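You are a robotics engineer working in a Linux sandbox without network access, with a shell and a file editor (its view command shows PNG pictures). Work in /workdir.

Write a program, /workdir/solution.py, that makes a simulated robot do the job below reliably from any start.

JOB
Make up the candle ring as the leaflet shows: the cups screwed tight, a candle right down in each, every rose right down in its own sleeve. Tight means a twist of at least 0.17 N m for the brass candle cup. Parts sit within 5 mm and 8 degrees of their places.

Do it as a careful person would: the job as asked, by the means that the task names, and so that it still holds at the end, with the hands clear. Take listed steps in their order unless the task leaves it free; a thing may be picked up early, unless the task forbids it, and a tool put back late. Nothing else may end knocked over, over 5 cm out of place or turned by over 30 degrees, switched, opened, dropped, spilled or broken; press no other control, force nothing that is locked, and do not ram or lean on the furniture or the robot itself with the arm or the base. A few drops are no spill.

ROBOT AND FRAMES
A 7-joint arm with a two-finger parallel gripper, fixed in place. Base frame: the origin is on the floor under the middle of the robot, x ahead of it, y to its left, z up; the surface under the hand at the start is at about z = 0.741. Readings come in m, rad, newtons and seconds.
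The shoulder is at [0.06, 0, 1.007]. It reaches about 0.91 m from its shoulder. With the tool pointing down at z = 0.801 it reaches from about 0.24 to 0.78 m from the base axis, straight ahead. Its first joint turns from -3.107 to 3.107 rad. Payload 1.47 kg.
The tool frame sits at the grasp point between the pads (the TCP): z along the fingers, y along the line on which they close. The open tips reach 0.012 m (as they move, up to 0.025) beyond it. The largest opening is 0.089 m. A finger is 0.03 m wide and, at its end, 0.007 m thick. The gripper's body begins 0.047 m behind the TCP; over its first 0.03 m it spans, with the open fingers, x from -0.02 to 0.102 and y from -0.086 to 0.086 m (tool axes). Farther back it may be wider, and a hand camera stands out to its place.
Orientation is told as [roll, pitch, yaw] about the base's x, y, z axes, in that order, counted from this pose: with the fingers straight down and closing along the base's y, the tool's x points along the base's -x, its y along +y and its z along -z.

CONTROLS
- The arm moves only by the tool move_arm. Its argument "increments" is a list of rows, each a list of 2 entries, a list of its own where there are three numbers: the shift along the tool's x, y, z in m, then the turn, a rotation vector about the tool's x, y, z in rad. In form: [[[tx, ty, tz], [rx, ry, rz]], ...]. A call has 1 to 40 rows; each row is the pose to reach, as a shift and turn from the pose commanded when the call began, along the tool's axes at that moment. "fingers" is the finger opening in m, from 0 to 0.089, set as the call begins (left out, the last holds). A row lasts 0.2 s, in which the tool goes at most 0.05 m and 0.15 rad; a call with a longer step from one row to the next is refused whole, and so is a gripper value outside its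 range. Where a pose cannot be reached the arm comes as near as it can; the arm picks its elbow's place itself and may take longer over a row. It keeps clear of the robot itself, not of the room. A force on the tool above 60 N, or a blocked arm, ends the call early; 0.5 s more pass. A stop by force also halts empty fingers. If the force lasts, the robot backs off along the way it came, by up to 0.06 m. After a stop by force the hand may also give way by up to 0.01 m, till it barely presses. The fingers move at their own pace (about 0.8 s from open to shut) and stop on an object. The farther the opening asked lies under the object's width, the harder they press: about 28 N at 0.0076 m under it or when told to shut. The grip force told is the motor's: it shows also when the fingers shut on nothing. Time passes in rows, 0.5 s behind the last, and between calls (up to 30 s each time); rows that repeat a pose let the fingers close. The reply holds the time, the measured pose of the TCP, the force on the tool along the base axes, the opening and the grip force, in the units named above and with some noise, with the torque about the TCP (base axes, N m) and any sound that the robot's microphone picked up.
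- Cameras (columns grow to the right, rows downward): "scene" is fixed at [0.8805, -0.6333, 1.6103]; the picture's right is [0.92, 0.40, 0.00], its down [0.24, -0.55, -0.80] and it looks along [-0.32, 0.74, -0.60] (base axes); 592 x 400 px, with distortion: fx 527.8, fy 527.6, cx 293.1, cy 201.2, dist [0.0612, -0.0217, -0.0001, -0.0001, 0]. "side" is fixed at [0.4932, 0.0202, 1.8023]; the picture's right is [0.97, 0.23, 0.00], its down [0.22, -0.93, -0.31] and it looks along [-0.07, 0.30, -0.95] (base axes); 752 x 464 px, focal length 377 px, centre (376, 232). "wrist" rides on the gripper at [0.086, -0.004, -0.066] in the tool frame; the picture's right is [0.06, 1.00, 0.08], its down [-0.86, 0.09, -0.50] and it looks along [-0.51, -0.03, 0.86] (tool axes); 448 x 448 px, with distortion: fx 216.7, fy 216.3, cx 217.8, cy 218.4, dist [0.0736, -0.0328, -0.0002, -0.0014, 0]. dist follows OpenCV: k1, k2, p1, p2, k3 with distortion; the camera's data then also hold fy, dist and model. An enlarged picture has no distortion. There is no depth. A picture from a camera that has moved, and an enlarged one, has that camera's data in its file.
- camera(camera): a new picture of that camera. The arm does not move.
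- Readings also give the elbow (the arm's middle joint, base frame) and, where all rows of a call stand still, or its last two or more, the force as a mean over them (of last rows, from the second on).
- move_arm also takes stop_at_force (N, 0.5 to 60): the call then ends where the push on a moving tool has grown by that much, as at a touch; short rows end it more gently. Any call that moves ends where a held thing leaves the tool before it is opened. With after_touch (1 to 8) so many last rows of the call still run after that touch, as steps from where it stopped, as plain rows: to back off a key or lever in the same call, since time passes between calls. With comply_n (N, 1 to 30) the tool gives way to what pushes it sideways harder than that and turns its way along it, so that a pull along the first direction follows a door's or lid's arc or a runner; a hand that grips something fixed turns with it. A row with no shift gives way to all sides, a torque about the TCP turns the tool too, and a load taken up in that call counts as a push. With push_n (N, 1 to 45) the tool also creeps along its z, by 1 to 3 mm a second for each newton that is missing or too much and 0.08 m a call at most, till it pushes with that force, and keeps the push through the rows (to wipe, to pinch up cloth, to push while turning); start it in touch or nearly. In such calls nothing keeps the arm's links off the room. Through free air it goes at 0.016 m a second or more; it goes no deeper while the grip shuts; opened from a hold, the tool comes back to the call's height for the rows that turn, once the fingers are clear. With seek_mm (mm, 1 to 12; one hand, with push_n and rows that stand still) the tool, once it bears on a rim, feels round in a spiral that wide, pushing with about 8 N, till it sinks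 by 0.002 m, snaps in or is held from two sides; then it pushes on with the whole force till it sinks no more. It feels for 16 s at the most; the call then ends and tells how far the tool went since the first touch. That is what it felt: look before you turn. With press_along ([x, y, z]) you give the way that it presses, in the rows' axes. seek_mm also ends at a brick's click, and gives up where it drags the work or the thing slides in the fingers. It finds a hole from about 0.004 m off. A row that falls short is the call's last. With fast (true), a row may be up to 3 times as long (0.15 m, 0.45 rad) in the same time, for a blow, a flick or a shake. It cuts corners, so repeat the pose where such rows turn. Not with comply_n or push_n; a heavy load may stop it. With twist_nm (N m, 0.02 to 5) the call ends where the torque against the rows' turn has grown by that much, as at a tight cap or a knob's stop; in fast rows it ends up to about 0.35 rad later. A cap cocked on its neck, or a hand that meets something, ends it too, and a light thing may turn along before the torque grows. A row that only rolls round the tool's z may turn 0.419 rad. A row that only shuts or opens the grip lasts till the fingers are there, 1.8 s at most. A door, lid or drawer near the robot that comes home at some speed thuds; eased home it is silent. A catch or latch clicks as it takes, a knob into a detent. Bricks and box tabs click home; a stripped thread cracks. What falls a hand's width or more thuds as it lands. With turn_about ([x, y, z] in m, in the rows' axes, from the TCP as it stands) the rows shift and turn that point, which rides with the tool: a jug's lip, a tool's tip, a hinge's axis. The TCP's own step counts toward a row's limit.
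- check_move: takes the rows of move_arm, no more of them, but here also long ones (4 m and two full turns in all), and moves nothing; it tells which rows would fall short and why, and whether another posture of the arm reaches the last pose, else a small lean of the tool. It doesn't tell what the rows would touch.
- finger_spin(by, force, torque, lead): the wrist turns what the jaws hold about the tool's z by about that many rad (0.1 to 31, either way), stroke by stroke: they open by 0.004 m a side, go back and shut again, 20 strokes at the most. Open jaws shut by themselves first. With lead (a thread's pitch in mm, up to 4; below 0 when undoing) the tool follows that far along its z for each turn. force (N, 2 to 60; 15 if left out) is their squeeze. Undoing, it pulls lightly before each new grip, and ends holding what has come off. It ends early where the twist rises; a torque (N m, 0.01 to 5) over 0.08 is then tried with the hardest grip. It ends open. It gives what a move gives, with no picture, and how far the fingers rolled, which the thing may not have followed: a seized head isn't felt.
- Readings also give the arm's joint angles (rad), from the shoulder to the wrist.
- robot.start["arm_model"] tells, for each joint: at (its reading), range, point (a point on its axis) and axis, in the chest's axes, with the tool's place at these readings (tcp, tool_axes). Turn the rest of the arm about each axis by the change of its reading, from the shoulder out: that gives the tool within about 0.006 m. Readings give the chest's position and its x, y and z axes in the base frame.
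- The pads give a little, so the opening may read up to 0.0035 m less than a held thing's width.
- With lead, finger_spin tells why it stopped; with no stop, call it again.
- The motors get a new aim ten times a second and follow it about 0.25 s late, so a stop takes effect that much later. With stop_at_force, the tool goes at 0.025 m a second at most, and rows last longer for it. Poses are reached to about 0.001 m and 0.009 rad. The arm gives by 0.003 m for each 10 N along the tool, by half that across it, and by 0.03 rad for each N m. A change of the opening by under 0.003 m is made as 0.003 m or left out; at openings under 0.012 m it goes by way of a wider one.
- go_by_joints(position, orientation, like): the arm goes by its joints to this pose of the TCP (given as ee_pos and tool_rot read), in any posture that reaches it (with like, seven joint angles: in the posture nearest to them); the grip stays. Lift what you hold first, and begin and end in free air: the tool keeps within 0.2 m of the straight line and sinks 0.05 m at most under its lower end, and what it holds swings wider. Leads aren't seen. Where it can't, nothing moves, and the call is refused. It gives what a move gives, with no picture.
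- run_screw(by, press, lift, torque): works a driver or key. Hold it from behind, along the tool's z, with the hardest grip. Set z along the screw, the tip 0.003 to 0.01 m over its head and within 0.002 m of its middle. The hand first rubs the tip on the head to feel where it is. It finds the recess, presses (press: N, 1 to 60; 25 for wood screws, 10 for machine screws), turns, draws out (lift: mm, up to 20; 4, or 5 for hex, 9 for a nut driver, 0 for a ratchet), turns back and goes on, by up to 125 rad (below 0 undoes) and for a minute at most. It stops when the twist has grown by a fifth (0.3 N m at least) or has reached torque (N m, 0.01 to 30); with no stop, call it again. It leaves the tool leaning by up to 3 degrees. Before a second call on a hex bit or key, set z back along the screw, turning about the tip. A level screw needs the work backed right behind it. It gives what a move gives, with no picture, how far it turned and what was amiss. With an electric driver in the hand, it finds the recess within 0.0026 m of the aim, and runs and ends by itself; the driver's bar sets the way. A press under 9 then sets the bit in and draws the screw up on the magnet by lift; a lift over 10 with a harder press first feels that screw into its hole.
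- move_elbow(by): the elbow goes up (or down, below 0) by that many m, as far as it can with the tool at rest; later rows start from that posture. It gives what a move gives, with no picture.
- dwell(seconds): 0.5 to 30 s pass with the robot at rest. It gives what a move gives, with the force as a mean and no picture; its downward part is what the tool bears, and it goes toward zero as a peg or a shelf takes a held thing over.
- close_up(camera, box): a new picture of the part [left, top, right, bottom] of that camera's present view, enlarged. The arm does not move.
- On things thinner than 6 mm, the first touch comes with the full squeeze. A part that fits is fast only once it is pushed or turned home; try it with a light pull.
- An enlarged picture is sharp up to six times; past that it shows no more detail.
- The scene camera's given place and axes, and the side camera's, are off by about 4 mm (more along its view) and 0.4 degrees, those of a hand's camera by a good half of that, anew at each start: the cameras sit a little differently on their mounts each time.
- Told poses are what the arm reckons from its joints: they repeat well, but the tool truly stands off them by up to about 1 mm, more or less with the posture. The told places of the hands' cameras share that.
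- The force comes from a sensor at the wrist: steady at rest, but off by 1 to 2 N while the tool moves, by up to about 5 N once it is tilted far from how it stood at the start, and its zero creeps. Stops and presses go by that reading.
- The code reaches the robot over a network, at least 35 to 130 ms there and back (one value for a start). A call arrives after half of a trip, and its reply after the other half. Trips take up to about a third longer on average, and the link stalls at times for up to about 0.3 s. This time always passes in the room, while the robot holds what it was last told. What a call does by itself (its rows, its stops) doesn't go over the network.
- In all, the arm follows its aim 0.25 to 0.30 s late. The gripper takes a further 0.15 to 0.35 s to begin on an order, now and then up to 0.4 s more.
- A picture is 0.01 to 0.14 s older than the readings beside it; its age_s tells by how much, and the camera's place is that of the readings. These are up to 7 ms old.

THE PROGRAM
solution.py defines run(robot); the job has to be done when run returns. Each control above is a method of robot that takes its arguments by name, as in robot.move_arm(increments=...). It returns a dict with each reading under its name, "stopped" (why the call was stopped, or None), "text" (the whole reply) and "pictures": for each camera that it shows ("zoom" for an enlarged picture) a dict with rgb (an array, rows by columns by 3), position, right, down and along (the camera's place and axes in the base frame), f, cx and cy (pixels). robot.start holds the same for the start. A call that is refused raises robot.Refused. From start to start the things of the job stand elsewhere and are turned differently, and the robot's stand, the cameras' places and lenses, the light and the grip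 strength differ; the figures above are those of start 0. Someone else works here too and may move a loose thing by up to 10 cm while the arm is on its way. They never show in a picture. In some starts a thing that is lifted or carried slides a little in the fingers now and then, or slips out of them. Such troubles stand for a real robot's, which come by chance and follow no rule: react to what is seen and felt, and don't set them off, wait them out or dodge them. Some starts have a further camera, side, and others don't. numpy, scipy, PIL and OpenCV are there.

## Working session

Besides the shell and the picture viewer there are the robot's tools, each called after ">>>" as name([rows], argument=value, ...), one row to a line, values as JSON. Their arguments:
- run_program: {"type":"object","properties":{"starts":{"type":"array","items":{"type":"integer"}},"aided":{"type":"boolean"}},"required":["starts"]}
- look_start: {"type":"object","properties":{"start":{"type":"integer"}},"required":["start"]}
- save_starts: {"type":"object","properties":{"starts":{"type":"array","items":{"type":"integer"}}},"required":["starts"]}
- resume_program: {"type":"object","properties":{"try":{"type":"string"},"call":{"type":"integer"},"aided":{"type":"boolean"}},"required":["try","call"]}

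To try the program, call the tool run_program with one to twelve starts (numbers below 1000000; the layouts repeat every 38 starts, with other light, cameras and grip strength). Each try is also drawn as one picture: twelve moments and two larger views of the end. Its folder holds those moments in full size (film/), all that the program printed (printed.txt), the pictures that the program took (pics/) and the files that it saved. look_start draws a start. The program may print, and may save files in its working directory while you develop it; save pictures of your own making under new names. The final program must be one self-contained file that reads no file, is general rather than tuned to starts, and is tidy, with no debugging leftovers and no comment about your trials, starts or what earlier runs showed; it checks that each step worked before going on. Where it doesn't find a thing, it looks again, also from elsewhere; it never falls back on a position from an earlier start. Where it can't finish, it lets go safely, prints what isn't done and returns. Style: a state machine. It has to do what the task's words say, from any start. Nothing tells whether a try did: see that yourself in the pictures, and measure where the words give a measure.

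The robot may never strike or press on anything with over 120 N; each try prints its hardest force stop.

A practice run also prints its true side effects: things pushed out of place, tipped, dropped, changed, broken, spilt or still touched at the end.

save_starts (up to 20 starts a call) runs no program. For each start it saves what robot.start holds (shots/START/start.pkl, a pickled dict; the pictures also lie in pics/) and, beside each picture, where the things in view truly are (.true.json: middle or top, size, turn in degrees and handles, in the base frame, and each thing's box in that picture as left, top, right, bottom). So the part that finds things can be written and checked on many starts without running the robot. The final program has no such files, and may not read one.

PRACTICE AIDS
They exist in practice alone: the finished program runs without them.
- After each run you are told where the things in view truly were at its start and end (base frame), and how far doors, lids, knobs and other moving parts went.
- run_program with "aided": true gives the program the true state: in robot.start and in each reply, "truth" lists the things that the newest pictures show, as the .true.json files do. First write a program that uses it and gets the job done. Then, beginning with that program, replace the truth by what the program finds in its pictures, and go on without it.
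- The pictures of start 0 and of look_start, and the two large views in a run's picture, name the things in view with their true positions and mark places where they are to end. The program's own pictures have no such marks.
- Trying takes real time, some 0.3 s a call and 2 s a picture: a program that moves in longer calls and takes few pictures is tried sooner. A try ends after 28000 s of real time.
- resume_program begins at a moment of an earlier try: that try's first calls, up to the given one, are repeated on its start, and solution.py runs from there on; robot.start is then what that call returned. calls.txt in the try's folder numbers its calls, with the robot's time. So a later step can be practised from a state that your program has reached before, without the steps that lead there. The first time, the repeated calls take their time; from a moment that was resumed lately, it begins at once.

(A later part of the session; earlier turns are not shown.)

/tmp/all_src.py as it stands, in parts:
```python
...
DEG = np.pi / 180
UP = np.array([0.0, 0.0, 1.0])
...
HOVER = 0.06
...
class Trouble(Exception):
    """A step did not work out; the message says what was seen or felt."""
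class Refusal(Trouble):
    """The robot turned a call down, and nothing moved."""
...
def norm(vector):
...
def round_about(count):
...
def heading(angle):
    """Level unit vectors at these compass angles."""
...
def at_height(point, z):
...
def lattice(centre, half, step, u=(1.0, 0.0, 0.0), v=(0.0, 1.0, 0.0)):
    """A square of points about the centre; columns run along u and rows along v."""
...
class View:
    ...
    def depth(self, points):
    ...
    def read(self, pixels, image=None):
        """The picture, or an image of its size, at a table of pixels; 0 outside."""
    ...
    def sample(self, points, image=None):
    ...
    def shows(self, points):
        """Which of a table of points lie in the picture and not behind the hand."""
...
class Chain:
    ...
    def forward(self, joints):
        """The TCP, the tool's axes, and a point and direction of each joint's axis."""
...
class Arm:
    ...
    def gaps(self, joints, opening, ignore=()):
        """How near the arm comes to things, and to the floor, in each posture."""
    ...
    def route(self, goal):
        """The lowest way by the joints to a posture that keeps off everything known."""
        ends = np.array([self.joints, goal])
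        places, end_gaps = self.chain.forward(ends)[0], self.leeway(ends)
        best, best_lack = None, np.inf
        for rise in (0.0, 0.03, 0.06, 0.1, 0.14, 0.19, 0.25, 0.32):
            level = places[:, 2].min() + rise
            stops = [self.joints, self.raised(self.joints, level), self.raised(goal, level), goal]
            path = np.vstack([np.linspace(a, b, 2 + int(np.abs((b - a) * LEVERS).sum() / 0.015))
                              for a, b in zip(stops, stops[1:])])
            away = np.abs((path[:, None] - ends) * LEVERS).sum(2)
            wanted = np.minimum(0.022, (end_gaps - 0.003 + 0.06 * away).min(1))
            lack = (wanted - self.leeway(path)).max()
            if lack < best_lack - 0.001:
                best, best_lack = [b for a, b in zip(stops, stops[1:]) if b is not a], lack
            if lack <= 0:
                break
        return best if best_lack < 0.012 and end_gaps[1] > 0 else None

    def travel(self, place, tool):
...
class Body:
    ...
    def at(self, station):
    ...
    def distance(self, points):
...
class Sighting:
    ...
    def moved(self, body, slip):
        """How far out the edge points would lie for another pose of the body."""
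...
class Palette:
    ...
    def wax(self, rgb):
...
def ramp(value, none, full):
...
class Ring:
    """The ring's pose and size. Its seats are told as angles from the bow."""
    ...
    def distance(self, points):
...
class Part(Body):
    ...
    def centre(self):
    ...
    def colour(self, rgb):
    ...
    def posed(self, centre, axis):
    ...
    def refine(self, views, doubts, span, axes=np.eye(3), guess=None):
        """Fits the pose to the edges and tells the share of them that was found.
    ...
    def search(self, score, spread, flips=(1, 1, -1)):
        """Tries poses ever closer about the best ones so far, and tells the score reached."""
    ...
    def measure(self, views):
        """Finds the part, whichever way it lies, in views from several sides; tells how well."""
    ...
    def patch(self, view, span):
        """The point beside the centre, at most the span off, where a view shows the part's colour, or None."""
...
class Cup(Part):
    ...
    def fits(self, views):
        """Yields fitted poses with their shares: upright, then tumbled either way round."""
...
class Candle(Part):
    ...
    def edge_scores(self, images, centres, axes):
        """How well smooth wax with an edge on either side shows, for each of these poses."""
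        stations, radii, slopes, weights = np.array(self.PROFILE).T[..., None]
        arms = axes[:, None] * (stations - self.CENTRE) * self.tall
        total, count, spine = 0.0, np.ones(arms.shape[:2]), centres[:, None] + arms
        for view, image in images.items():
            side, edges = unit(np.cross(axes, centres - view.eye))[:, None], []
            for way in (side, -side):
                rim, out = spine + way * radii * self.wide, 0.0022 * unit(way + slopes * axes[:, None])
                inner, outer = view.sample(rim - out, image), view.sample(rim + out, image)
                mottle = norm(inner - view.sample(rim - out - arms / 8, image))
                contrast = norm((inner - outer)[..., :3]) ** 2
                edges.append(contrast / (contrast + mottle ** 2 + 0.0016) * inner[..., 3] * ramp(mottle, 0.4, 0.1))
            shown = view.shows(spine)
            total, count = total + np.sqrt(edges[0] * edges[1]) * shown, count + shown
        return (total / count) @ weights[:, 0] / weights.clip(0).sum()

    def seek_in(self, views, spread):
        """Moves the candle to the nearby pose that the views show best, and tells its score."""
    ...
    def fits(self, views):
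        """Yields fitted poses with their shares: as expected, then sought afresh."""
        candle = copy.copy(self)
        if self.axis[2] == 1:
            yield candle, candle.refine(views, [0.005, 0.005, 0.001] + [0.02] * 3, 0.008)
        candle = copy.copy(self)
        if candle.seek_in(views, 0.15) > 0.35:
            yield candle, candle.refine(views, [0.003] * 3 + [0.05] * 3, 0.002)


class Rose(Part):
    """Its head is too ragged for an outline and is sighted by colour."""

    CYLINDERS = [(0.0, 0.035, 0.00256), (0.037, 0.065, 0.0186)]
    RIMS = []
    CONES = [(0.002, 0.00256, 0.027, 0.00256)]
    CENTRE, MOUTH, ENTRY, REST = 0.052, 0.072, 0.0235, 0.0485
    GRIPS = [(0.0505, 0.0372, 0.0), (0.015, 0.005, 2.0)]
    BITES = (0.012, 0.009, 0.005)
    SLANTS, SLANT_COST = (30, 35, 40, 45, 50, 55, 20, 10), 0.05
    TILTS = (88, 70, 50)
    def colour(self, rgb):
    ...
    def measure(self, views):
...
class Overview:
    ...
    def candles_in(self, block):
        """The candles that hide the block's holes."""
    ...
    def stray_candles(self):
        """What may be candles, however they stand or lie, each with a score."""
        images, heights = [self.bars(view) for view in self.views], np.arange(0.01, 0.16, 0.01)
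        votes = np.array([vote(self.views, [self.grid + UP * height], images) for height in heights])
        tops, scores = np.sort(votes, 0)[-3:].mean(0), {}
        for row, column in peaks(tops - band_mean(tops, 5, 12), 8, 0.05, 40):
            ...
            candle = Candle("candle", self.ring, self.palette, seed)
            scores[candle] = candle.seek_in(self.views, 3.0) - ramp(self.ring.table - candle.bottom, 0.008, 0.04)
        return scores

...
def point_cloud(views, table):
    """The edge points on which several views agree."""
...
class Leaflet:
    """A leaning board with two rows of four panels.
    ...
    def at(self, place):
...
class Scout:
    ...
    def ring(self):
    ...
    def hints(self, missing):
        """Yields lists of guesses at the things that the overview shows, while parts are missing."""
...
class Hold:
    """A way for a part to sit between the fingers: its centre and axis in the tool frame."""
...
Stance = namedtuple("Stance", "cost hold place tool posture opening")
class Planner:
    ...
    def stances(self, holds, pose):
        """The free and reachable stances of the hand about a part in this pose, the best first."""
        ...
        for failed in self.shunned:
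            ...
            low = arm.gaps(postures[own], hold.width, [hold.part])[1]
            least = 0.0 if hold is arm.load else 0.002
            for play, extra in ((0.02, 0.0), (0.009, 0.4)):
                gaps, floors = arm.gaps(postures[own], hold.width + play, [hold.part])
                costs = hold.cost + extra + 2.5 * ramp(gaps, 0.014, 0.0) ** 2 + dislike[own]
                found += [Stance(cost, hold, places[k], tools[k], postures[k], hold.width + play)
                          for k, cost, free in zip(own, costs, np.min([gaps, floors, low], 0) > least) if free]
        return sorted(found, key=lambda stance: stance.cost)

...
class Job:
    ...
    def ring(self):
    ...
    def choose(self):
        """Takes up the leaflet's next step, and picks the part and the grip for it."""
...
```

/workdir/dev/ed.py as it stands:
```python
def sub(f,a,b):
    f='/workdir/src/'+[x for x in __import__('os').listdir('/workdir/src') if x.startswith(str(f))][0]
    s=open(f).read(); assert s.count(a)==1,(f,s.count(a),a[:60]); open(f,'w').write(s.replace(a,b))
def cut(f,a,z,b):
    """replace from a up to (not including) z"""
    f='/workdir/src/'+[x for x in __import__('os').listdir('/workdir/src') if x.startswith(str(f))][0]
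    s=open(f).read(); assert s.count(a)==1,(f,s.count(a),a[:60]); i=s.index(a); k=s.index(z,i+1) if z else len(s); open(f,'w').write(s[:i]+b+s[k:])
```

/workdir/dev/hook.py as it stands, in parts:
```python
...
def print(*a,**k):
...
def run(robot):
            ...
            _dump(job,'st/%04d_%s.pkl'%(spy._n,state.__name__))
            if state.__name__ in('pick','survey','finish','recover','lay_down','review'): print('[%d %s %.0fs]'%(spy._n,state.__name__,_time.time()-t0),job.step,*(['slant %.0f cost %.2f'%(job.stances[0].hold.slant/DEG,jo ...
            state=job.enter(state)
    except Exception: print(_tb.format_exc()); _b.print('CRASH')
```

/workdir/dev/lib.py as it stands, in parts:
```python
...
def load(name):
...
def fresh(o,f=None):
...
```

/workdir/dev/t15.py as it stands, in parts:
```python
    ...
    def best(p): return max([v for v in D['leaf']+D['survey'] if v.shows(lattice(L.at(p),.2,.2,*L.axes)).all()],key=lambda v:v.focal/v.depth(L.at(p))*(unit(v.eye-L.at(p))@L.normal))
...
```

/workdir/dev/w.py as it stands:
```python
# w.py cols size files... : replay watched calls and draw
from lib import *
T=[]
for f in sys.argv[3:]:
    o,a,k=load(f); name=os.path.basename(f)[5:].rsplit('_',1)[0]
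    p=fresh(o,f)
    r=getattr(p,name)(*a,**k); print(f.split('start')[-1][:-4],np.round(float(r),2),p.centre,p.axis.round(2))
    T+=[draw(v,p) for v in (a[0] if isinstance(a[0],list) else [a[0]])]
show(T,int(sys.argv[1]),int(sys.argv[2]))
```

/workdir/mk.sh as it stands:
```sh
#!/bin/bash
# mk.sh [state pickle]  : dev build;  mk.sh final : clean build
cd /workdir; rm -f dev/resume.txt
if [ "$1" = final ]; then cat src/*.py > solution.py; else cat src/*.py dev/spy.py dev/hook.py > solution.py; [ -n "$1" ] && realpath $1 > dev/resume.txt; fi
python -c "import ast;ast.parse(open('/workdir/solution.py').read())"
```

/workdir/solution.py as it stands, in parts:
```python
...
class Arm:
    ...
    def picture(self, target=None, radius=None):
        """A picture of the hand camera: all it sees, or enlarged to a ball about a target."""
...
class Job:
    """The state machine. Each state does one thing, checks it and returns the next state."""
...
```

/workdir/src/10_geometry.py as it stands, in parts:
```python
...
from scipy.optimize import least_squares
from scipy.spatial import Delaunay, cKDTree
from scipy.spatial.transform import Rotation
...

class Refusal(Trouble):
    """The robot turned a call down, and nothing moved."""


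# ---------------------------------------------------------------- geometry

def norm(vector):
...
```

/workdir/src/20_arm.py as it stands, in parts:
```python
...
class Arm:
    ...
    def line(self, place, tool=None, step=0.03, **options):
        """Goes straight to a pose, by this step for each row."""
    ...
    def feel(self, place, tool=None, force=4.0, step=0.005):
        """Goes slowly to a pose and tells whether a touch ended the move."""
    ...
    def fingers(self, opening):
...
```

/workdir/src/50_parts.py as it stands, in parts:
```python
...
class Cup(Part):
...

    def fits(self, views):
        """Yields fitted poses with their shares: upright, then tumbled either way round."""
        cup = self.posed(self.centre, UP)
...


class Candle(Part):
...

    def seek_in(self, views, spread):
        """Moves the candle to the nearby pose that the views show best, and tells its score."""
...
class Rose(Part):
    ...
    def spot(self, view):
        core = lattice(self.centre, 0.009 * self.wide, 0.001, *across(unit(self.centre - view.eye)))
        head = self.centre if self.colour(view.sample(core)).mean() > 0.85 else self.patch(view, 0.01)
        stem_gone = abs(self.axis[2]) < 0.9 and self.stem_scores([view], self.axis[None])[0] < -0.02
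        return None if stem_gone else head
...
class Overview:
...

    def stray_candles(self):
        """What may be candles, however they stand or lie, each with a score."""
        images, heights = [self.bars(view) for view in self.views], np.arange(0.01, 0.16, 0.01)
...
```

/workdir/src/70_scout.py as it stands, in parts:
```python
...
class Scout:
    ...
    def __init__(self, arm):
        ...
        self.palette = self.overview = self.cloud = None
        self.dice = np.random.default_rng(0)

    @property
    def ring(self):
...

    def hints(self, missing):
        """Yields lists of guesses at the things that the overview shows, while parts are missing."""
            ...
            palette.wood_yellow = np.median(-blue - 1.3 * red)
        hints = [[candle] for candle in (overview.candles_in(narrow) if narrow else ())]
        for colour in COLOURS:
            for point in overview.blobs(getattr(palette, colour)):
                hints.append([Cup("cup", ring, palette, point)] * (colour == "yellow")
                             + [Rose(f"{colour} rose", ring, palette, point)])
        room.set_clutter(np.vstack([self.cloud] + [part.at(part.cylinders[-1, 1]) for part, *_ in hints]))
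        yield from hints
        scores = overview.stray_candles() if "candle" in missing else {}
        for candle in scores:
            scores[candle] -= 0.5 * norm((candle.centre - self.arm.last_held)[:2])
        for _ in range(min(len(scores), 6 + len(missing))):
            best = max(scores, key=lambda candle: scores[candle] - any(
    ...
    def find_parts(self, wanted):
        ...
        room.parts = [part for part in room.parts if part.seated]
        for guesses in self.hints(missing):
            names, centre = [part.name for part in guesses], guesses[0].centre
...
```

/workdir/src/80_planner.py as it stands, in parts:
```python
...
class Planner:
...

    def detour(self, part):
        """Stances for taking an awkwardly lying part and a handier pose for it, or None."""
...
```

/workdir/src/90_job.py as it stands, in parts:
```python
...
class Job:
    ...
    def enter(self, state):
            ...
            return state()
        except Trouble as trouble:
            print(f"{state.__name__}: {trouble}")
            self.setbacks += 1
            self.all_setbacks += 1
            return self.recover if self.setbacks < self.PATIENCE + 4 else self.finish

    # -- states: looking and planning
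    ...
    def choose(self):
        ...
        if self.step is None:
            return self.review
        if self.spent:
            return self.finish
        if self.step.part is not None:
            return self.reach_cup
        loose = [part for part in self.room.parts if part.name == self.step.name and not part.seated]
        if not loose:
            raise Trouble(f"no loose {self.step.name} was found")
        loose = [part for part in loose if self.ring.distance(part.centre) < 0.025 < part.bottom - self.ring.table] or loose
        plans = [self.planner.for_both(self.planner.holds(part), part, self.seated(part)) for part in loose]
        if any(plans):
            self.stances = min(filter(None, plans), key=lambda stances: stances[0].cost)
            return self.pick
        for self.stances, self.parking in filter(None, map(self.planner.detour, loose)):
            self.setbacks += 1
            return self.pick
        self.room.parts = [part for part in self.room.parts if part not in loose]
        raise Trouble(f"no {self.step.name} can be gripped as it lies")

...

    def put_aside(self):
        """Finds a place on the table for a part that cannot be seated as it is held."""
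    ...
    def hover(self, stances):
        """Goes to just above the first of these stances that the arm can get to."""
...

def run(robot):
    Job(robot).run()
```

```bash
cd /workdir && cat > /tmp/e.py <<'E'
exec(open('/workdir/dev/ed.py').read())
sub(20,'''                best, best_lack = [b for a, b in zip(stops, stops[1:]) if b is not a], lack
            if lack <= 0:
                break
        return best if best_lack < 0.012 and end_gaps[1] > 0 else None
''','''                best, best_lack = stops, lack
            if lack <= 0:
                break
        if best_lack > 0.012 or end_gaps[1] < 0:
            return None
        return [stop for a, b in zip(best, best[1:]) if b is not a for stop in self.legs(a, b)]

    def legs(self, start, end):
        """Stops that cut a swing of the joints into legs straight enough for the robot to keep to."""
        places = self.chain.forward(np.linspace(start, end, 11))[0]
        bulge = norm(places - np.linspace(places[0], places[-1], 11)).max()
        return [*np.linspace(start, end, 2 + int(np.sqrt(bulge / 0.04)))[1:-1], end]
''')
sub(80,'''            least = 0.0 if hold is arm.load else 0.002
            for play, extra in ((0.02, 0.0), (0.009, 0.4)):''','''            least = 0.0 if hold is arm.load else 0.002
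            for play, extra in ((0.02, 0.0), (0.009, 0.4), (0.005, 1.2)):''')
sub(80,'''                found += [Stance(cost, hold, places[k], tools[k], postures[k], hold.width + play)
                          for k, cost, free in zip(own, costs, np.min([gaps, floors, low], 0) > least) if free]''','''                free = (gaps > least / 2) & (np.minimum(floors, low) > least)
                found += [Stance(cost, hold, places[k], tools[k], postures[k], hold.width + play)
                          for k, cost in zip(own[free], costs[free])]''')
E
python /tmp/e.py; cat > /tmp/a.py <<'E'
exec(open('/workdir/dev/lib.py').read())
j=load('/workdir/runs/023_start3/st/0677_choose.pkl')
t=time.time(); print(j.choose(),time.time()-t); 
for s in j.stances[:5]: print(s.cost,s.hold.slant/DEG,s.opening,s.tool[:,2], j.arm.gaps(s.posture,s.opening,[s.hold.part]))
E
python /tmp/a.py; cd dev; python w.py 6 250 ../runs/023_start8/w/{0267,0589,0936,1113}_measure_candle.pkl ../runs/023_start3/w/{1260,0268}_measure_candle.pkl
```

```text
<bound method Job.pick of <__main__.Job object at 0x7f5051bb02f0>> 2.456511974334717
3.2639187390668103 -75.0 0.0576073965916246 [ 0.3374 -0.0514 -0.94  ] (array([0.0013]), array([0.0072]))
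3.33395043756551 75.0 0.0576073965916246 [ 0.3374 -0.0514 -0.94  ] (array([0.0013]), array([0.0072]))
3.7172755026747737 -90.0 0.0466073965916246 [ 0.2917 -0.4069 -0.8657] (array([0.0011]), array([0.002]))
3.7505278046585735 90.0 0.0466073965916246 [ 0.2917 -0.4069 -0.8657] (array([0.0011]), array([0.002]))
8/w/0267_measure_candle 0.59 [0.6634 0.0522 0.8111] [ 0.06  0.85 -0.52]
8/w/0589_measure_candle 0.51 [ 0.4931 -0.1701  0.7478] [ 0.97  0.26 -0.05]
8/w/0936_measure_candle 0.61 [ 0.4926 -0.1744  0.7454] [ 0.96  0.29 -0.01]
8/w/1113_measure_candle 0.86 [ 0.5012 -0.1717  0.7444] [ 0.96  0.28 -0.  ]
3/w/1260_measure_candle 0.45 [ 0.4698 -0.3057  0.7157] [-0.93 -0.37 -0.02]
3/w/0268_measure_candle 0.78 [ 0.4162 -0.0727  0.7719] [ 0.06 -0.99  0.11]
```

View /workdir/v/m.png

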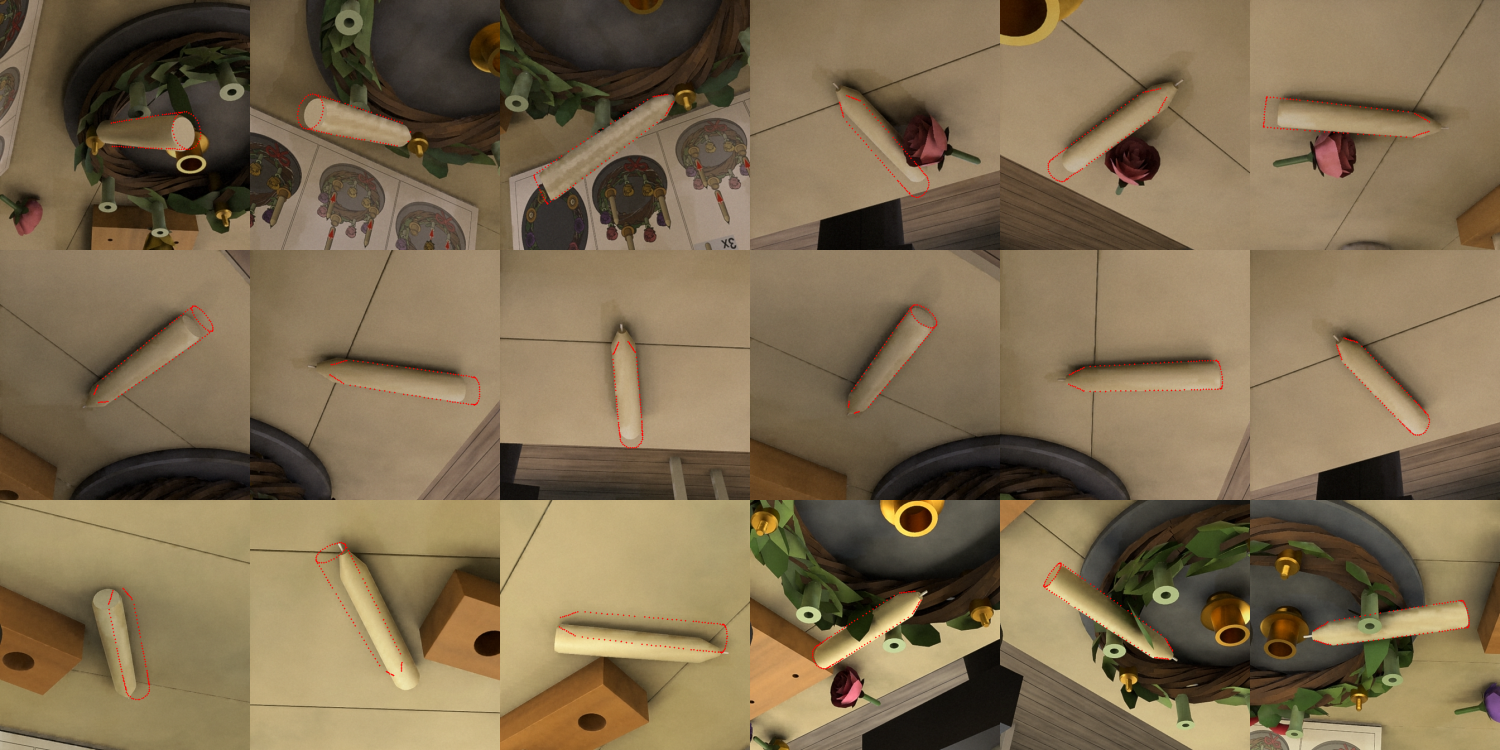

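```bash
cd /workdir && grep -n "def legs" src/20_arm.py && cat > /tmp/e.py <<'E'
exec(open('/workdir/dev/ed.py').read())
sub(50,'''        return (total / count) @ weights[:, 0] / weights.clip(0).sum()
''','''        sunk = self.ring.table + radii[0] * self.wide - spine[:, :10, 2].min(1)
        return (total / count) @ weights[:, 0] / weights.clip(0).sum() - ramp(sunk, 0.003, 0.02)
''')
sub(50,'''candle.seek_in(self.views, 3.0) - ramp(self.ring.table - candle.bottom, 0.008, 0.04)''','''candle.seek_in(self.views, 3.0)''')
cut(50,'''        """Yields fitted poses with their shares: as expected, then sought afresh."""''','''

class Rose''','''        """Yields fitted poses with their shares: as expected, then sought afresh, which asks for more."""
        rough = copy.copy(self)
        if self.axis[2] == 1:
            candle = copy.copy(self)
            yield candle, candle.refine(views, [0.005, 0.005, 0.001] + [0.02] * 3, 0.008)
        if rough.seek_in(views, 0.15) > 0.35 and rough.refine(views, [0.003] * 3 + [0.05] * 3, 0.002) > 0.4:
            half = self.cylinders[-1, 1] / 2
            for axis, slide in itertools.product((rough.axis, -rough.axis), (0, 4, -4, 8, -8, 12, -12)):
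                candle = self.posed(rough.at(half) + axis * (self.CENTRE * self.tall - half + slide / 1000), axis)
                yield candle, candle.refine(views, [0.003] * 3 + [0.05] * 3, 0.002) - 0.18
''')
E
python /tmp/e.py; cat > dev/t16.py <<'E'
from lib import *
for f in sorted(glob.glob('../runs/02[0-3]_start*/w/*measure_candle.pkl')):
    o,a,k=load(f)
    try: p=fresh(o,f)
    except Exception as e: continue
    if p.axis[2]==1: continue
    t=time.time(); r=p.measure(*a); print(f[8:-19],round(r,2),p.centre.round(3),p.axis.round(2),round(time.time()-t),flush=True)
E
cd dev; ls ../runs/02[0-3]_start*/w/*measure_candle.pkl | wc -l; time python w.py 6 250 ../runs/023_start8/w/{0267,0589,0936,1113}_measure_candle.pkl ../runs/023_start3/w/{1260,0268}_measure_candle.pkl
```

```text
269:    def legs(self, start, end):
68
8/w/0267_measure_candle 0.66 [0.6652 0.0555 0.8085] [ 0.1   0.84 -0.54]
8/w/0589_measure_candle 0.48 [ 0.5008 -0.1705  0.744 ] [ 0.97  0.25 -0.04]
8/w/0936_measure_candle 0.71 [ 0.5007 -0.1706  0.7434] [ 0.96  0.28 -0.01]
8/w/1113_measure_candle 0.69 [ 0.5019 -0.1708  0.7436] [ 0.96  0.28 -0.01]
3/w/1260_measure_candle 0.73 [ 0.493  -0.3059  0.7201] [ 0.93  0.36 -0.01]
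3/w/0268_measure_candle 0.64 [ 0.4155 -0.0718  0.7717] [ 0.06 -0.99  0.11]
real	1m8.802s
user	1m7.988s
sys	0m0.738s
```

View /workdir/v/m.png

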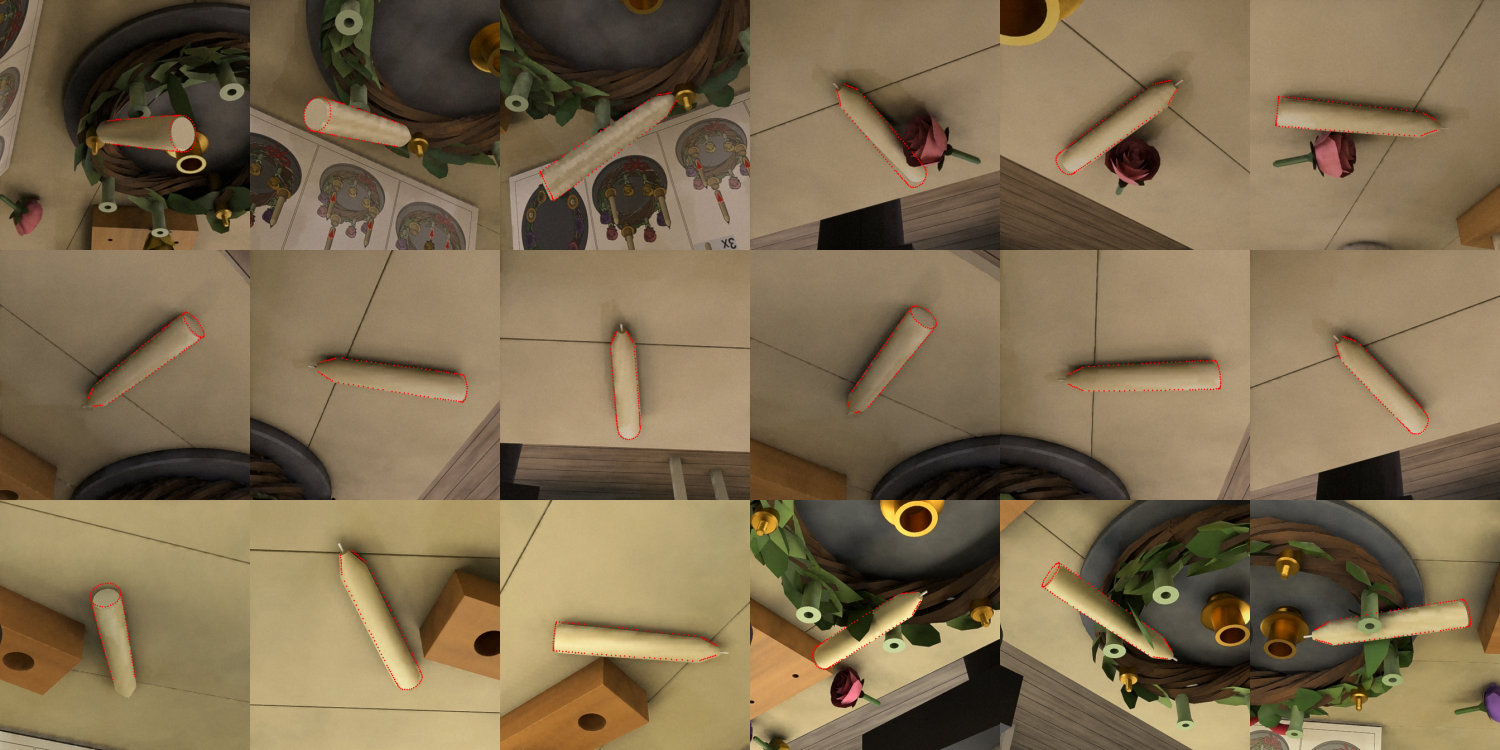

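```bash
cd /workdir/dev && timeout 560 python t16.py
```

```text
023_start3/w/0268 0.64 [ 0.415 -0.072  0.772] [ 0.06 -0.99  0.11] 12
023_start3/w/0272 0.36 [ 0.656 -0.284  0.726] [ 0.15  0.99 -0.01] 7
023_start3/w/0280 0.0 [ 0.412 -0.449  0.719] [ 0.45  0.89 -0.01] 1
023_start3/w/0286 0.42 [ 0.708 -0.184  0.787] [ 0.53 -0.09  0.84] 6
023_start3/w/0587 0.35 [ 0.657 -0.271  0.728] [-0.16 -0.98  0.07] 7
023_start3/w/0601 0.31 [ 0.423 -0.006  0.758] [ 0.54  0.66 -0.53] 12
023_start3/w/0609 0.33 [ 0.712 -0.082  0.775] [-0.5   0.09 -0.86] 11
023_start3/w/0615 0.0 [ 0.721 -0.349  0.852] [-0.29  0.86  0.43] 0
023_start3/w/0621 0.38 [ 0.761 -0.245  0.834] [ 0.72 -0.11 -0.68] 7
023_start3/w/0732 0.0 [ 0.413 -0.021  0.776] [ 0.09 -0.51  0.86] 0
023_start3/w/0740 0.0 [ 0.71  -0.078  0.767] [-0.4   0.19 -0.9 ] 1
023_start3/w/0744 0.43 [ 0.73  -0.234  0.864] [-0.48  0.55  0.68] 6
023_start3/w/0750 0.44 [ 0.713 -0.383  0.855] [0.14 0.99 0.02] 6
023_start3/w/0802 0.0 [ 0.653 -0.282  0.732] [ 0.12  0.99 -0.02] 1
023_start3/w/0812 0.71 [ 0.494 -0.305  0.721] [ 0.93  0.36 -0.01] 11
023_start3/w/0822 0.37 [ 0.699 -0.073  0.763] [-0.43  0.06 -0.9 ] 11
023_start3/w/0964 0.38 [ 0.656 -0.271  0.729] [ 0.14  0.99 -0.  ] 6
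023_start3/w/1047 0.0 [0.348 0.221 0.805] [ 0.23 -0.17  0.96] 1
023_start3/w/1053 0.0 [0.484 0.396 0.855] [-0.04  0.56 -0.83] 0
023_start3/w/1059 0.36 [0.387 0.505 0.863] [-0.34  0.85 -0.4 ] 11
023_start3/w/1137 0.0 [0.344 0.224 0.794] [-0.21  0.26 -0.94] 0
023_start3/w/1143 0.0 [0.483 0.4   0.85 ] [-0.01  0.53 -0.85] 0
023_start3/w/1149 0.39 [0.394 0.488 0.884] [-0.02 -1.    0.05] 10
023_start3/w/1153 0.0 [ 0.655 -0.28   0.728] [ 0.12  0.99 -0.01] 1
023_start3/w/1225 0.0 [0.343 0.225 0.79 ] [-0.21  0.24 -0.95] 0
023_start3/w/1231 0.0 [0.388 0.442 0.902] [-0.01 -0.97  0.24] 1
023_start3/w/1237 0.0 [0.488 0.413 0.818] [-0.06  0.56 -0.82] 0
023_start3/w/1243 0.0 [0.39  0.502 0.87 ] [0.03 0.84 0.54] 1
023_start3/w/1251 0.0 [ 0.707 -0.079  0.766] [-0.53  0.14 -0.83] 1
023_start3/w/1260 0.73 [ 0.493 -0.306  0.72 ] [ 0.93  0.36 -0.01] 11
023_start8/w/0267 0.66 [0.665 0.055 0.808] [ 0.1   0.84 -0.54] 12
023_start8/w/0271 0.39 [0.767 0.016 0.75 ] [ 0.19 -0.98 -0.01] 7
023_start8/w/0589 0.48 [ 0.501 -0.171  0.744] [ 0.97  0.25 -0.04] 12
023_start8/w/0595 0.27 [ 0.606 -0.432  0.764] [ 0.37 -0.35 -0.86] 12
023_start8/w/0653 0.0 [ 0.591 -0.417  0.792] [ 0.05 -0.52 -0.86] 1
023_start8/w/0720 0.34 [ 0.623 -0.433  0.82 ] [ 0.16 -0.7  -0.69] 13
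023_start8/w/0726 0.33 [ 0.591 -0.391  0.821] [-0.05  0.7   0.72] 13
023_start8/w/0936 0.71 [ 0.501 -0.171  0.743] [ 0.96  0.28 -0.01] 12
023_start8/w/0942 0.0 [ 0.587 -0.397  0.833] [-0.15  0.36  0.92] 1
023_start8/w/0948 0.4 [ 0.623 -0.422  0.831] [ 0.49 -0.57 -0.66] 12
023_start8/w/1001 0.73 [ 0.5   -0.17   0.743] [ 0.96  0.28 -0.01] 12
023_start8/w/1007 0.0 [ 0.59  -0.407  0.816] [ 0.04 -0.62 -0.78] 1
023_start8/w/1060 0.72 [ 0.5   -0.171  0.743] [ 0.96  0.28 -0.01] 12
023_start8/w/1113 0.69 [ 0.502 -0.171  0.744] [ 0.96  0.28 -0.01] 12
023_start8/w/1193 0.37 [0.769 0.01  0.749] [-0.2   0.98 -0.02] 7
023_start8/w/1199 0.43 [0.818 0.085 0.85 ] [-0.29 -0.09  0.95] 6
023_start8/w/1245 0.54 [ 0.865 -0.03   0.835] [ 0.73 -0.16 -0.66] 7
023_start8/w/1293 0.49 [0.794 0.081 0.816] [-0.48 -0.11 -0.87] 6
023_start8/w/1341 0.35 [0.784 0.075 0.809] [-0.32 -0.07 -0.94] 7
023_start8/w/1348 0.4 [0.765 0.025 0.75 ] [ 0.2  -0.98 -0.02] 7
023_start8/w/1352 0.0 [0.818 0.181 0.827] [ 0.39  0.1  -0.91] 1
023_start8/w/1356 0.45 [0.867 0.087 0.816] [ 0.71  0.23 -0.66] 6
023_start8/w/1404 0.46 [0.792 0.08  0.811] [-0.49 -0.12 -0.87] 6
023_start8/w/1453 0.37 [0.758 0.154 0.79 ] [-0.2  -0.15 -0.97] 6
023_start8/w/1502 0.35 [ 0.769 -0.001  0.75 ] [-0.3   0.95  0.09] 7
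023_start8/w/1510 0.41 [0.788 0.074 0.833] [0.32 0.01 0.95] 6
```

```bash
cd /workdir/dev && cat t14.py; ls ../runs/023_*/w/*blocks*; grep -i candle ../runs/023_start3/truth.txt | grep -v cup | cut -c1-100; grep -i candle ../runs/023_start8/truth.txt | grep -v cup| cut -c1-100
```

```text
from lib import *
def test(o,T):
    t=time.time(); R=o.stray_candles(); print('time',time.time()-t)
    for k,(c,sc,i) in enumerate(R):
        d=norm(T-c.at(0.0585*c.tall)).min()
        if k<7 or d<0.015: print('  ',k,i,round(sc,2),c.at(0.0585*c.tall).round(3),c.axis.round(2),'TRUE %.0f'%(d*1000) if d<0.02 else '')
if __name__=='__main__':
    o,_,_=load('../runs/022_start7/w/0236_blocks_.pkl'); test(o,np.array([[0.657, 0.338, 0.731],[0.589, 0.333, 0.75],[0.624, 0.129, 0.74]]))
    for run,s in(('022_start7',7),('022_start2',2),('018_start11',11)):
        o,_,_=load(sorted(glob.glob(f'../runs/{run}/w/*blocks*'))[0]); test(o,np.array([t['centre'] for t in truth(s) if 'taper' in t['name']]))
../runs/023_start3/w/0078_blocks_.pkl
../runs/023_start3/w/0250_blocks_.pkl
../runs/023_start3/w/0577_blocks_.pkl
../runs/023_start3/w/0720_blocks_.pkl
../runs/023_start3/w/0792_blocks_.pkl
../runs/023_start3/w/0864_blocks_.pkl
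../runs/023_start3/w/0936_blocks_.pkl
../runs/023_start3/w/1010_blocks_.pkl
../runs/023_start3/w/1101_blocks_.pkl
../runs/023_start3/w/1195_blocks_.pkl
../runs/023_start8/w/0078_blocks_.pkl
../runs/023_start8/w/0243_blocks_.pkl
../runs/023_start8/w/0577_blocks_.pkl
../runs/023_start8/w/0641_blocks_.pkl
../runs/023_start8/w/0708_blocks_.pkl
../runs/023_start8/w/0930_blocks_.pkl
../runs/023_start8/w/0995_blocks_.pkl
../runs/023_start8/w/1054_blocks_.pkl
../runs/023_start8/w/1107_blocks_.pkl
../runs/023_start8/w/1188_blocks_.pkl
../runs/023_start8/w/1241_blocks_.pkl
../runs/023_start8/w/1287_blocks_.pkl
../runs/023_start8/w/1335_blocks_.pkl
../runs/023_start8/w/1398_blocks_.pkl
../runs/023_start8/w/1446_blocks_.pkl
../runs/023_start8/w/1496_blocks_.pkl
1 vine candle ring [ 0.457 -0.159  0.748] [0.265, 0.268, 0.071] None
1 cream taper candle [ 0.481 -0.377  0.78 ] [0.02, 0.02, 0.115] None
1 cream taper candle [ 0.454 -0.443  0.78 ] [0.02, 0.02, 0.115] None
1 cream taper candle [ 0.427 -0.509  0.78 ] [0.02, 0.02, 0.115] None
1 candle block [ 0.454 -0.443  0.727] [0.209, 0.053, 0.029] None
7 candle ring leaflet [ 0.753 -0.276  0.856] [0.391, 0.203, 0.287] None
176 cream taper candle [ 0.483 -0.309  0.722] [0.02, 0.02, 0.115] None
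188 cream taper candle [ 0.415 -0.062  0.771] [0.02, 0.02, 0.115] None
794 vine candle ring [0.466 0.145 0.748] [0.265, 0.268, 0.071] None
794 cream taper candle [0.371 0.19  0.771] [0.02, 0.02, 0.115] None
1 vine candle ring [0.57  0.074 0.771] [0.268, 0.271, 0.071] None
1 cream taper candle [ 0.668 -0.111  0.803] [0.02, 0.02, 0.115] None
1 cream taper candle [ 0.677 -0.182  0.803] [0.02, 0.02, 0.115] None
1 cream taper candle [ 0.686 -0.253  0.803] [0.02, 0.02, 0.115] None
5 candle ring leaflet [0.839 0.081 0.859] [0.39, 0.179, 0.247] None
5 candle block [ 0.677 -0.182  0.75 ] [0.211, 0.054, 0.029] None
170 cream taper candle [ 0.492 -0.18   0.745] [0.02, 0.02, 0.115] None
180 cream taper candle [0.664 0.045 0.815] [0.02, 0.02, 0.115] None
428 cream taper candle [0.643 0.045 0.786] [0.02, 0.02, 0.115] None
537 cream taper candle [ 0.491 -0.175  0.745] [0.02, 0.02, 0.115] None
864 cream taper candle [ 0.55  -0.023  0.922] [0.02, 0.02, 0.115] None
867 cream taper candle [ 0.574 -0.062  0.94 ] [0.02, 0.02, 0.115] None
869 cream taper candle [ 0.551 -0.023  0.929] [0.02, 0.02, 0.115] None
871 cream taper candle [ 0.551 -0.023  0.899] [0.02, 0.02, 0.115] None
882 cream taper candle [ 0.55  -0.024  0.862] [0.02, 0.02, 0.115] None
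1123 cream taper candle [0.672 0.103 0.924] [0.02, 0.02, 0.115] None
1125 cream taper candle [0.671 0.103 0.936] [0.02, 0.02, 0.115] None
1128 cream taper candle [0.628 0.09  0.943] [0.02, 0.02, 0.115] None
1130 cream taper candle [0.671 0.103 0.932] [0.02, 0.02, 0.115] None
1132 cream taper candle [0.669 0.099 0.902] [0.02, 0.02, 0.115] None
1144 cream taper candle [0.669 0.103 0.862] [0.02, 0.02, 0.115] None
```

```bash
cd /workdir/dev && cat > t14.py <<'E'
from lib import *
def test(f,T,L):
    o,_,_=load(f); T=np.array(T)
    t=time.time(); R=o.stray_candles()
    on=lambda c: np.abs((c.at(np.array([0,0.11]))-L.plan)@L.normal).max()<0.025
    S=sorted(R,key=lambda c:-(R[c]-0.3*on(c)))
    print(f[8:-12],round(time.time()-t),' | '.join('%d: %.2f%s%s'%(k,R[c],'L'*int(on(c)),' T%d %.0f'%(norm(T-c.at(0.058)).argmin(),norm(T-c.at(0.058)).min()*1000) if norm(T-c.at(0.058)).min()<0.03 else '') for k,c in enumerate(S) if k<5 or norm(T-c.at(0.058)).min()<0.03),flush=True)
def leaf(run):
    o,_,_=load(f'../runs/{run}/w/0078_blocks_.pkl'); return Leaflet(o.views,point_cloud(o.views,o.ring.table),o.ring)
if __name__=='__main__':
  if sys.argv[1]=='3':
    L=leaf('023_start3')
    for n in ('0250','0577','0720','0792'): test(f'../runs/023_start3/w/{n}_blocks_.pkl',[[0.483,-0.309,0.722],[0.415,-0.062,0.771],[0.454,-0.443,0.78]],L)
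    for n in ('0936','1010','1195'): test(f'../runs/023_start3/w/{n}_blocks_.pkl',[[0.483,-0.309,0.722],[0.371,0.19,0.771],[0.454,-0.443,0.78]],L)
  else:
    L=leaf('023_start8')
    test('../runs/023_start8/w/0243_blocks_.pkl',[[0.492,-0.18,0.745],[0.664,0.045,0.815]],L)
    for n in ('0577','0641','0708','0930','1188','1287','1446'): test(f'../runs/023_start8/w/{n}_blocks_.pkl',[[0.491,-0.175,0.745],[0.643,0.045,0.786]],L)
E
(python t14.py 3 > /tmp/o3 2>&1 &  python t14.py 8 > /tmp/o8 2>&1; wait); cat /tmp/o3 /tmp/o8
```

```text
023_start3/w/0250 20 0: 0.76 T1 4 | 1: 0.76 T1 3 | 2: 0.67 T1 3 | 3: 0.66 T2 2 | 4: 0.53
023_start3/w/0577 20 0: 0.67 T2 1 | 1: 0.57 T0 6 | 2: 0.54 | 3: 0.53 T0 23 | 4: 0.52
023_start3/w/0720 19 0: 0.68 T2 1 | 1: 0.52 | 2: 0.52 T0 9 | 3: 0.52 | 4: 0.50
023_start3/w/0792 18 0: 0.66 T2 3 | 1: 0.57 T0 16 | 2: 0.53 | 3: 0.51 | 4: 0.51
023_start3/w/0936 18 0: 0.75 T0 6 | 1: 0.71 T0 10 | 2: 0.70 T0 8 | 3: 0.66 T2 1 | 4: 0.53
023_start3/w/1010 19 0: 0.79 T0 3 | 1: 0.71 T0 12 | 2: 0.66 T2 4 | 3: 0.61 T0 13 | 4: 0.54
023_start3/w/1195 18 0: 0.72 T0 13 | 1: 0.71 T0 10 | 2: 0.67 T2 3 | 3: 0.51 | 4: 0.50
023_start8/w/0243 18 0: 0.72 T1 2 | 1: 0.62 | 2: 0.61 | 3: 0.61 T1 5 | 4: 0.54 T0 18
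023_start8/w/0577 19 0: 0.69 T0 7 | 1: 0.63 T0 9 | 2: 0.62 | 3: 0.54 | 4: 0.50 | 10: 0.45 T1 7 | 15: 0.42 T1 4
023_start8/w/0641 19 0: 0.63 | 1: 0.60 T0 21 | 2: 0.57 T0 15 | 3: 0.55 | 4: 0.54 | 22: 0.38 T1 11 | 24: 0.37 T1 12
023_start8/w/0708 19 0: 0.68 T0 11 | 1: 0.66 T0 14 | 2: 0.65 | 3: 0.58 | 4: 0.57 | 24: 0.36 T1 11
023_start8/w/0930 18 0: 0.68 T0 8 | 1: 0.68 T0 12 | 2: 0.66 | 3: 0.55 | 4: 0.53 | 23: 0.38 T1 5 | 25: 0.36 T1 12
023_start8/w/1188 18 0: 0.67 | 1: 0.62 | 2: 0.55 | 3: 0.52 | 4: 0.50 | 25: 0.36 T1 14 | 29: 0.35 T1 13
023_start8/w/1287 17 0: 0.67 | 1: 0.61 | 2: 0.54 | 3: 0.52 | 4: 0.49 | 15: 0.40 T1 5 | 22: 0.37 T1 12
023_start8/w/1446 17 0: 0.67 | 1: 0.61 | 2: 0.54 | 3: 0.48 | 4: 0.47 | 24: 0.37 T1 10 | 27: 0.35 T1 16
```

```bash
cd /workdir/dev && cat > /tmp/e.py <<'E'
exec(open('/workdir/dev/ed.py').read())
cut(50,'''    def seek_in(self, views, spread):''','''    def fits(self, views):
        """Yields fitted poses with their shares: as expected''','''    def wax_images(self, views):
        """For each view that takes the candle in: its smoothed colours, and how waxen they are."""
        images = {}
        for view in views:
            if view.shows(lattice(self.centre, 0.01, 0.01)).all():
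                rgb = cv2.GaussianBlur(np.float32(view.rgb), (0, 0), 0.0008 * view.focal / view.depth(self.centre))
                images[view] = np.dstack([np.log(rgb + 10), np.float32(self.palette.wax(rgb))])
        return images

    def score_in(self, views):
        return max(0.0, self.edge_scores(self.wax_images(views), self.centre[None], self.axis[None])[0])

    def seek_in(self, views, spread):
        """Moves the candle to the nearby pose that the views show best, and tells its score."""
        images = self.wax_images(views)
        return self.search(lambda *poses: self.edge_scores(images, *poses), spread)

''')
sub(50,'''0.002) - 0.18''','''0.002) - 0.22''')
sub(50,'''    def stray_candles(self):
        """What may be candles, however they stand or lie, each with a score."""''','''    def stray_candles(self, earlier):
        """What may be candles, however they stand or lie, scored by how much better than in earlier views."""''')
sub(50,'''candle.seek_in(self.views, 3.0)''','''candle.seek_in(self.views, 3.0) - candle.score_in(earlier)''')
sub(70,'''        self.dice = np.random.default_rng(0)

    @property''','''        self.tidy_views = []  # the table with every candle still in its block
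        self.dice = np.random.default_rng(0)

    @property''')
sub(70,'''        hints = [[candle] for candle in (overview.candles_in(narrow) if narrow else ())]
''','''        hints = [[candle] for candle in (overview.candles_in(narrow) if narrow else ())]
        if len(hints) == len(Ring.STUDS) and not self.tidy_views:
            self.tidy_views = overview.views
''')
sub(70,'''    def hints(self, missing):''','''    def hints(self, missing, known):''')
sub(70,'''        yield from hints
        scores = overview.stray_candles() if "candle" in missing else {}
''','''        yield from hints
        yield from ([part] for part in known if isinstance(part, Candle))
        earlier = [] if self.tidy_views is overview.views else self.tidy_views
        scores = overview.stray_candles(earlier) if "candle" in missing else {}
''')
sub(70,'''self.hints(missing):''','''self.hints(missing, known):''')
E
python /tmp/e.py; sed -i 's/R=o.stray_candles()/R=o.stray_candles(L)/; s/on=lambda c: .*/on=lambda c: 0/; s/return Leaflet(.*/return o.views/' t14.py
(python t14.py 3 > /tmp/o3 2>&1 &  python t14.py 8 > /tmp/o8 2>&1; wait); cat /tmp/o3 /tmp/o8
```

```text
023_start3/w/0250 22 0: 0.72 T1 3 | 1: 0.72 T1 4 | 2: 0.64 T1 3 | 3: 0.24 | 4: 0.16 | 38: -0.01 T2 2
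023_start3/w/0577 20 0: 0.36 | 1: 0.28 T0 23 | 2: 0.28 T0 6 | 3: 0.25 | 4: 0.25 | 31: 0.00 T2 1
023_start3/w/0720 20 0: 0.25 | 1: 0.25 | 2: 0.23 T0 9 | 3: 0.21 | 4: 0.19 | 35: 0.01 T2 1
023_start3/w/0792 19 0: 0.27 T0 16 | 1: 0.25 | 2: 0.22 | 3: 0.22 | 4: 0.14 | 35: 0.00 T2 3
023_start3/w/0936 20 0: 0.46 T0 6 | 1: 0.45 T0 10 | 2: 0.45 T0 8 | 3: 0.38 | 4: 0.29 | 38: -0.01 T2 1
023_start3/w/1010 20 0: 0.51 T0 3 | 1: 0.43 T0 12 | 2: 0.40 | 3: 0.29 T0 13 | 4: 0.24 | 35: 0.02 T2 4
023_start3/w/1195 19 0: 0.44 T0 10 | 1: 0.43 T0 13 | 2: 0.36 | 3: 0.24 | 4: 0.23 | 34: 0.01 T2 3
023_start8/w/0243 21 0: 0.69 T1 2 | 1: 0.60 T1 5 | 2: 0.41 | 3: 0.40 T0 18 | 4: 0.12
023_start8/w/0577 19 0: 0.58 T0 7 | 1: 0.50 T0 9 | 2: 0.45 T1 7 | 3: 0.42 T1 4 | 4: 0.18
023_start8/w/0641 20 0: 0.46 T0 21 | 1: 0.45 T0 15 | 2: 0.38 T1 11 | 3: 0.36 T1 12 | 4: 0.23
023_start8/w/0708 19 0: 0.57 T0 11 | 1: 0.56 T0 14 | 2: 0.36 T1 11 | 3: 0.30 | 4: 0.10
023_start8/w/0930 20 0: 0.59 | 1: 0.58 T0 8 | 2: 0.57 T0 12 | 3: 0.38 T1 5 | 4: 0.35 T1 12
023_start8/w/1188 19 0: 0.61 | 1: 0.54 | 2: 0.36 T1 14 | 3: 0.34 T1 13 | 4: 0.32
023_start8/w/1287 18 0: 0.59 | 1: 0.55 | 2: 0.45 | 3: 0.40 T1 5 | 4: 0.36 T1 12
023_start8/w/1446 19 0: 0.61 | 1: 0.54 | 2: 0.36 T1 10 | 3: 0.35 T1 16 | 4: 0.29
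```

```bash
cd /workdir/dev && grep -c "def nudge" ../src/90_job.py; cat > /tmp/e.py <<'E'
exec(open('/workdir/dev/ed.py').read())
sub(50,'''        head = self.centre if self.colour(view.sample(core)).mean() > 0.85 else self.patch(view, 0.01)
''','''        other_colour = (1 - self.colour(view.sample(core))) * view.shows(core)
        head = self.centre if other_colour.mean() < 0.15 else self.patch(view, 0.01)
''')
sub(80,'''    def detour(self, part):''','''    def touches(self, part):
        """Stances with the finger tips just over a part."""
        return self.stances([Hold(part, part.CENTRE + 0.025, 0.0, 0.0, 0.0, 0.0)], part.posed(part.centre, UP))

    def way_out(self, part):
        """The level shift that gives a hemmed-in part most room."""
        shifts = 0.035 * heading(round_about(16))
        space = sum(self.room.distance(part.centre + share * shifts, [part]) for share in (0.5, 1.0))
        return shifts[np.argmax(space - 0.3 * norm(part.centre + shifts - np.mean(self.room.tabletop, 0)))]

    def detour(self, part):''')
sub(90,'''        self.room.parts = [part for part in self.room.parts if part not in loose]
''','''        for self.stances in filter(None, map(self.planner.touches, loose)):
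            self.setbacks += 1
            return self.nudge
        self.room.parts = [part for part in self.room.parts if part not in loose]
''')
sub(90,'''    def put_aside(self):''','''    def nudge(self):
        """Draws a part that no grip can get at into the open, with the finger tips resting on it."""
        arm, stance = self.arm, self.hover(self.stances)
        part = stance.hold.part
        self.room.parts.remove(part)
        if not arm.feel(stance.place - 0.02 * UP, force=2.5, step=0.002):
            raise Trouble(f"the {part.name} was not felt")
        arm.feel(arm.place + self.planner.way_out(part), step=0.003)
        arm.line(arm.place + HOVER * UP, step=0.01)
        return self.survey

    def put_aside(self):''')
sub(90,'''        except Trouble as trouble:
''','''        except (Trouble, *SENSELESS) as trouble:
''')
sub(10,'''class Refusal(Trouble):
    """The robot turned a call down, and nothing moved."""
''','''class Refusal(Trouble):
    """The robot turned a call down, and nothing moved."""


SENSELESS = (ValueError, IndexError, QhullError, cv2.error)  # raised where pictures show too little to reckon with
''')
sub(10,'import Delaunay, cKDTree','import Delaunay, QhullError, cKDTree')
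sub(90,'''            return self.recover if self.setbacks < self.PATIENCE + 4 else self.finish
''','''            if state == self.give_up:
                return self.finish
            return self.recover if self.setbacks < self.PATIENCE + 4 else self.give_up
''')
sub(90,'''            return self.review
        if self.spent:
            return self.finish
''','''            return self.review
        if self.spent:
            return self.give_up
''')
sub(90,'''        if self.spent:
            return self.finish
        return self.survey if self.steps else self.find_ring
''','''        if self.spent:
            return self.give_up
        return self.survey if self.steps else self.find_ring

    def give_up(self):
        """Sets down whatever is still held, and lifts the hand clear."""
        arm = self.arm
        if arm.load is not None:
            arm.load = None
            arm.feel(at_height(arm.place, self.room.floor), force=3)
            arm.fingers(arm.opening + 0.012)
        arm.feel(arm.place + 2 * HOVER * UP, force=8, step=0.01)
        return self.finish
''')
s=open('/workdir/dev/hook.py').read()
s=s.replace('''            state=job.enter(state)
''','''            state=job.enter(_traced(state))
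''').replace('def run(robot):','''class _traced:
    def __init__(s,f): s.f=f; s.__name__=f.__name__
    def __eq__(s,o): return s.f==o
    def __call__(s):
        try: return s.f()
        except SENSELESS: print(_tb.format_exc()); raise
def run(robot):''').replace("'lay_down','review')","'lay_down','review','nudge','give_up')")
open('/workdir/dev/hook.py','w').write(s)
E
python /tmp/e.py; python -c "import scipy; print(scipy.__version__); from scipy.spatial import QhullError"; ls ../runs/023_start8/w/0598*; python w.py 3 300 ../runs/023_start8/w/0598*; for f in ../runs/*_start7/log.txt; do grep -H "NOT SHOWN" $f; done; sed -n 215,298p ../src/20_arm.py | grep -n "stop is goal"
```

```text
0
1.16.1
../runs/023_start8/w/0598_shows_in_pinkrose.pkl
8/w/0598_shows_in_pinkrose 1.0 [ 0.4853 -0.2057  0.7552] [0.71 0.7  0.  ]
../runs/022_start7/log.txt:   NOT SHOWN 193 yellow rose
66:            spot, axes = (place, tool) if stop is goal else (v[0] for v in self.chain.forward(stop)[:2])
```

```bash
cd /workdir && (cd dev; python w.py 3 300 ../runs/022_start7/w/0193_shows*) ; ./mk.sh runs/023_start3/st/0677_choose.pkl; cat >> solution.py <<'E'
def _c(self):
    self.step=next(s for s in self.steps if not s.done); self.stance=self.parking=None
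    p=[p for p in self.room.parts if p.name==self.step.name and not p.seated][0]
    self.stances=self.planner.touches(p); print(p.centre,self.planner.way_out(p),self.stances[0].opening); self.nudge(); self.arm.picture(p.centre,0.07)
    return self.give_up
_c.__name__='choose'; Job.choose=_c
E
```

```text
7/w/0193_shows_in_yellowrose 0.0 [0.4648 0.5473 0.7349] [ 0.01 -0.01  1.  ]
```

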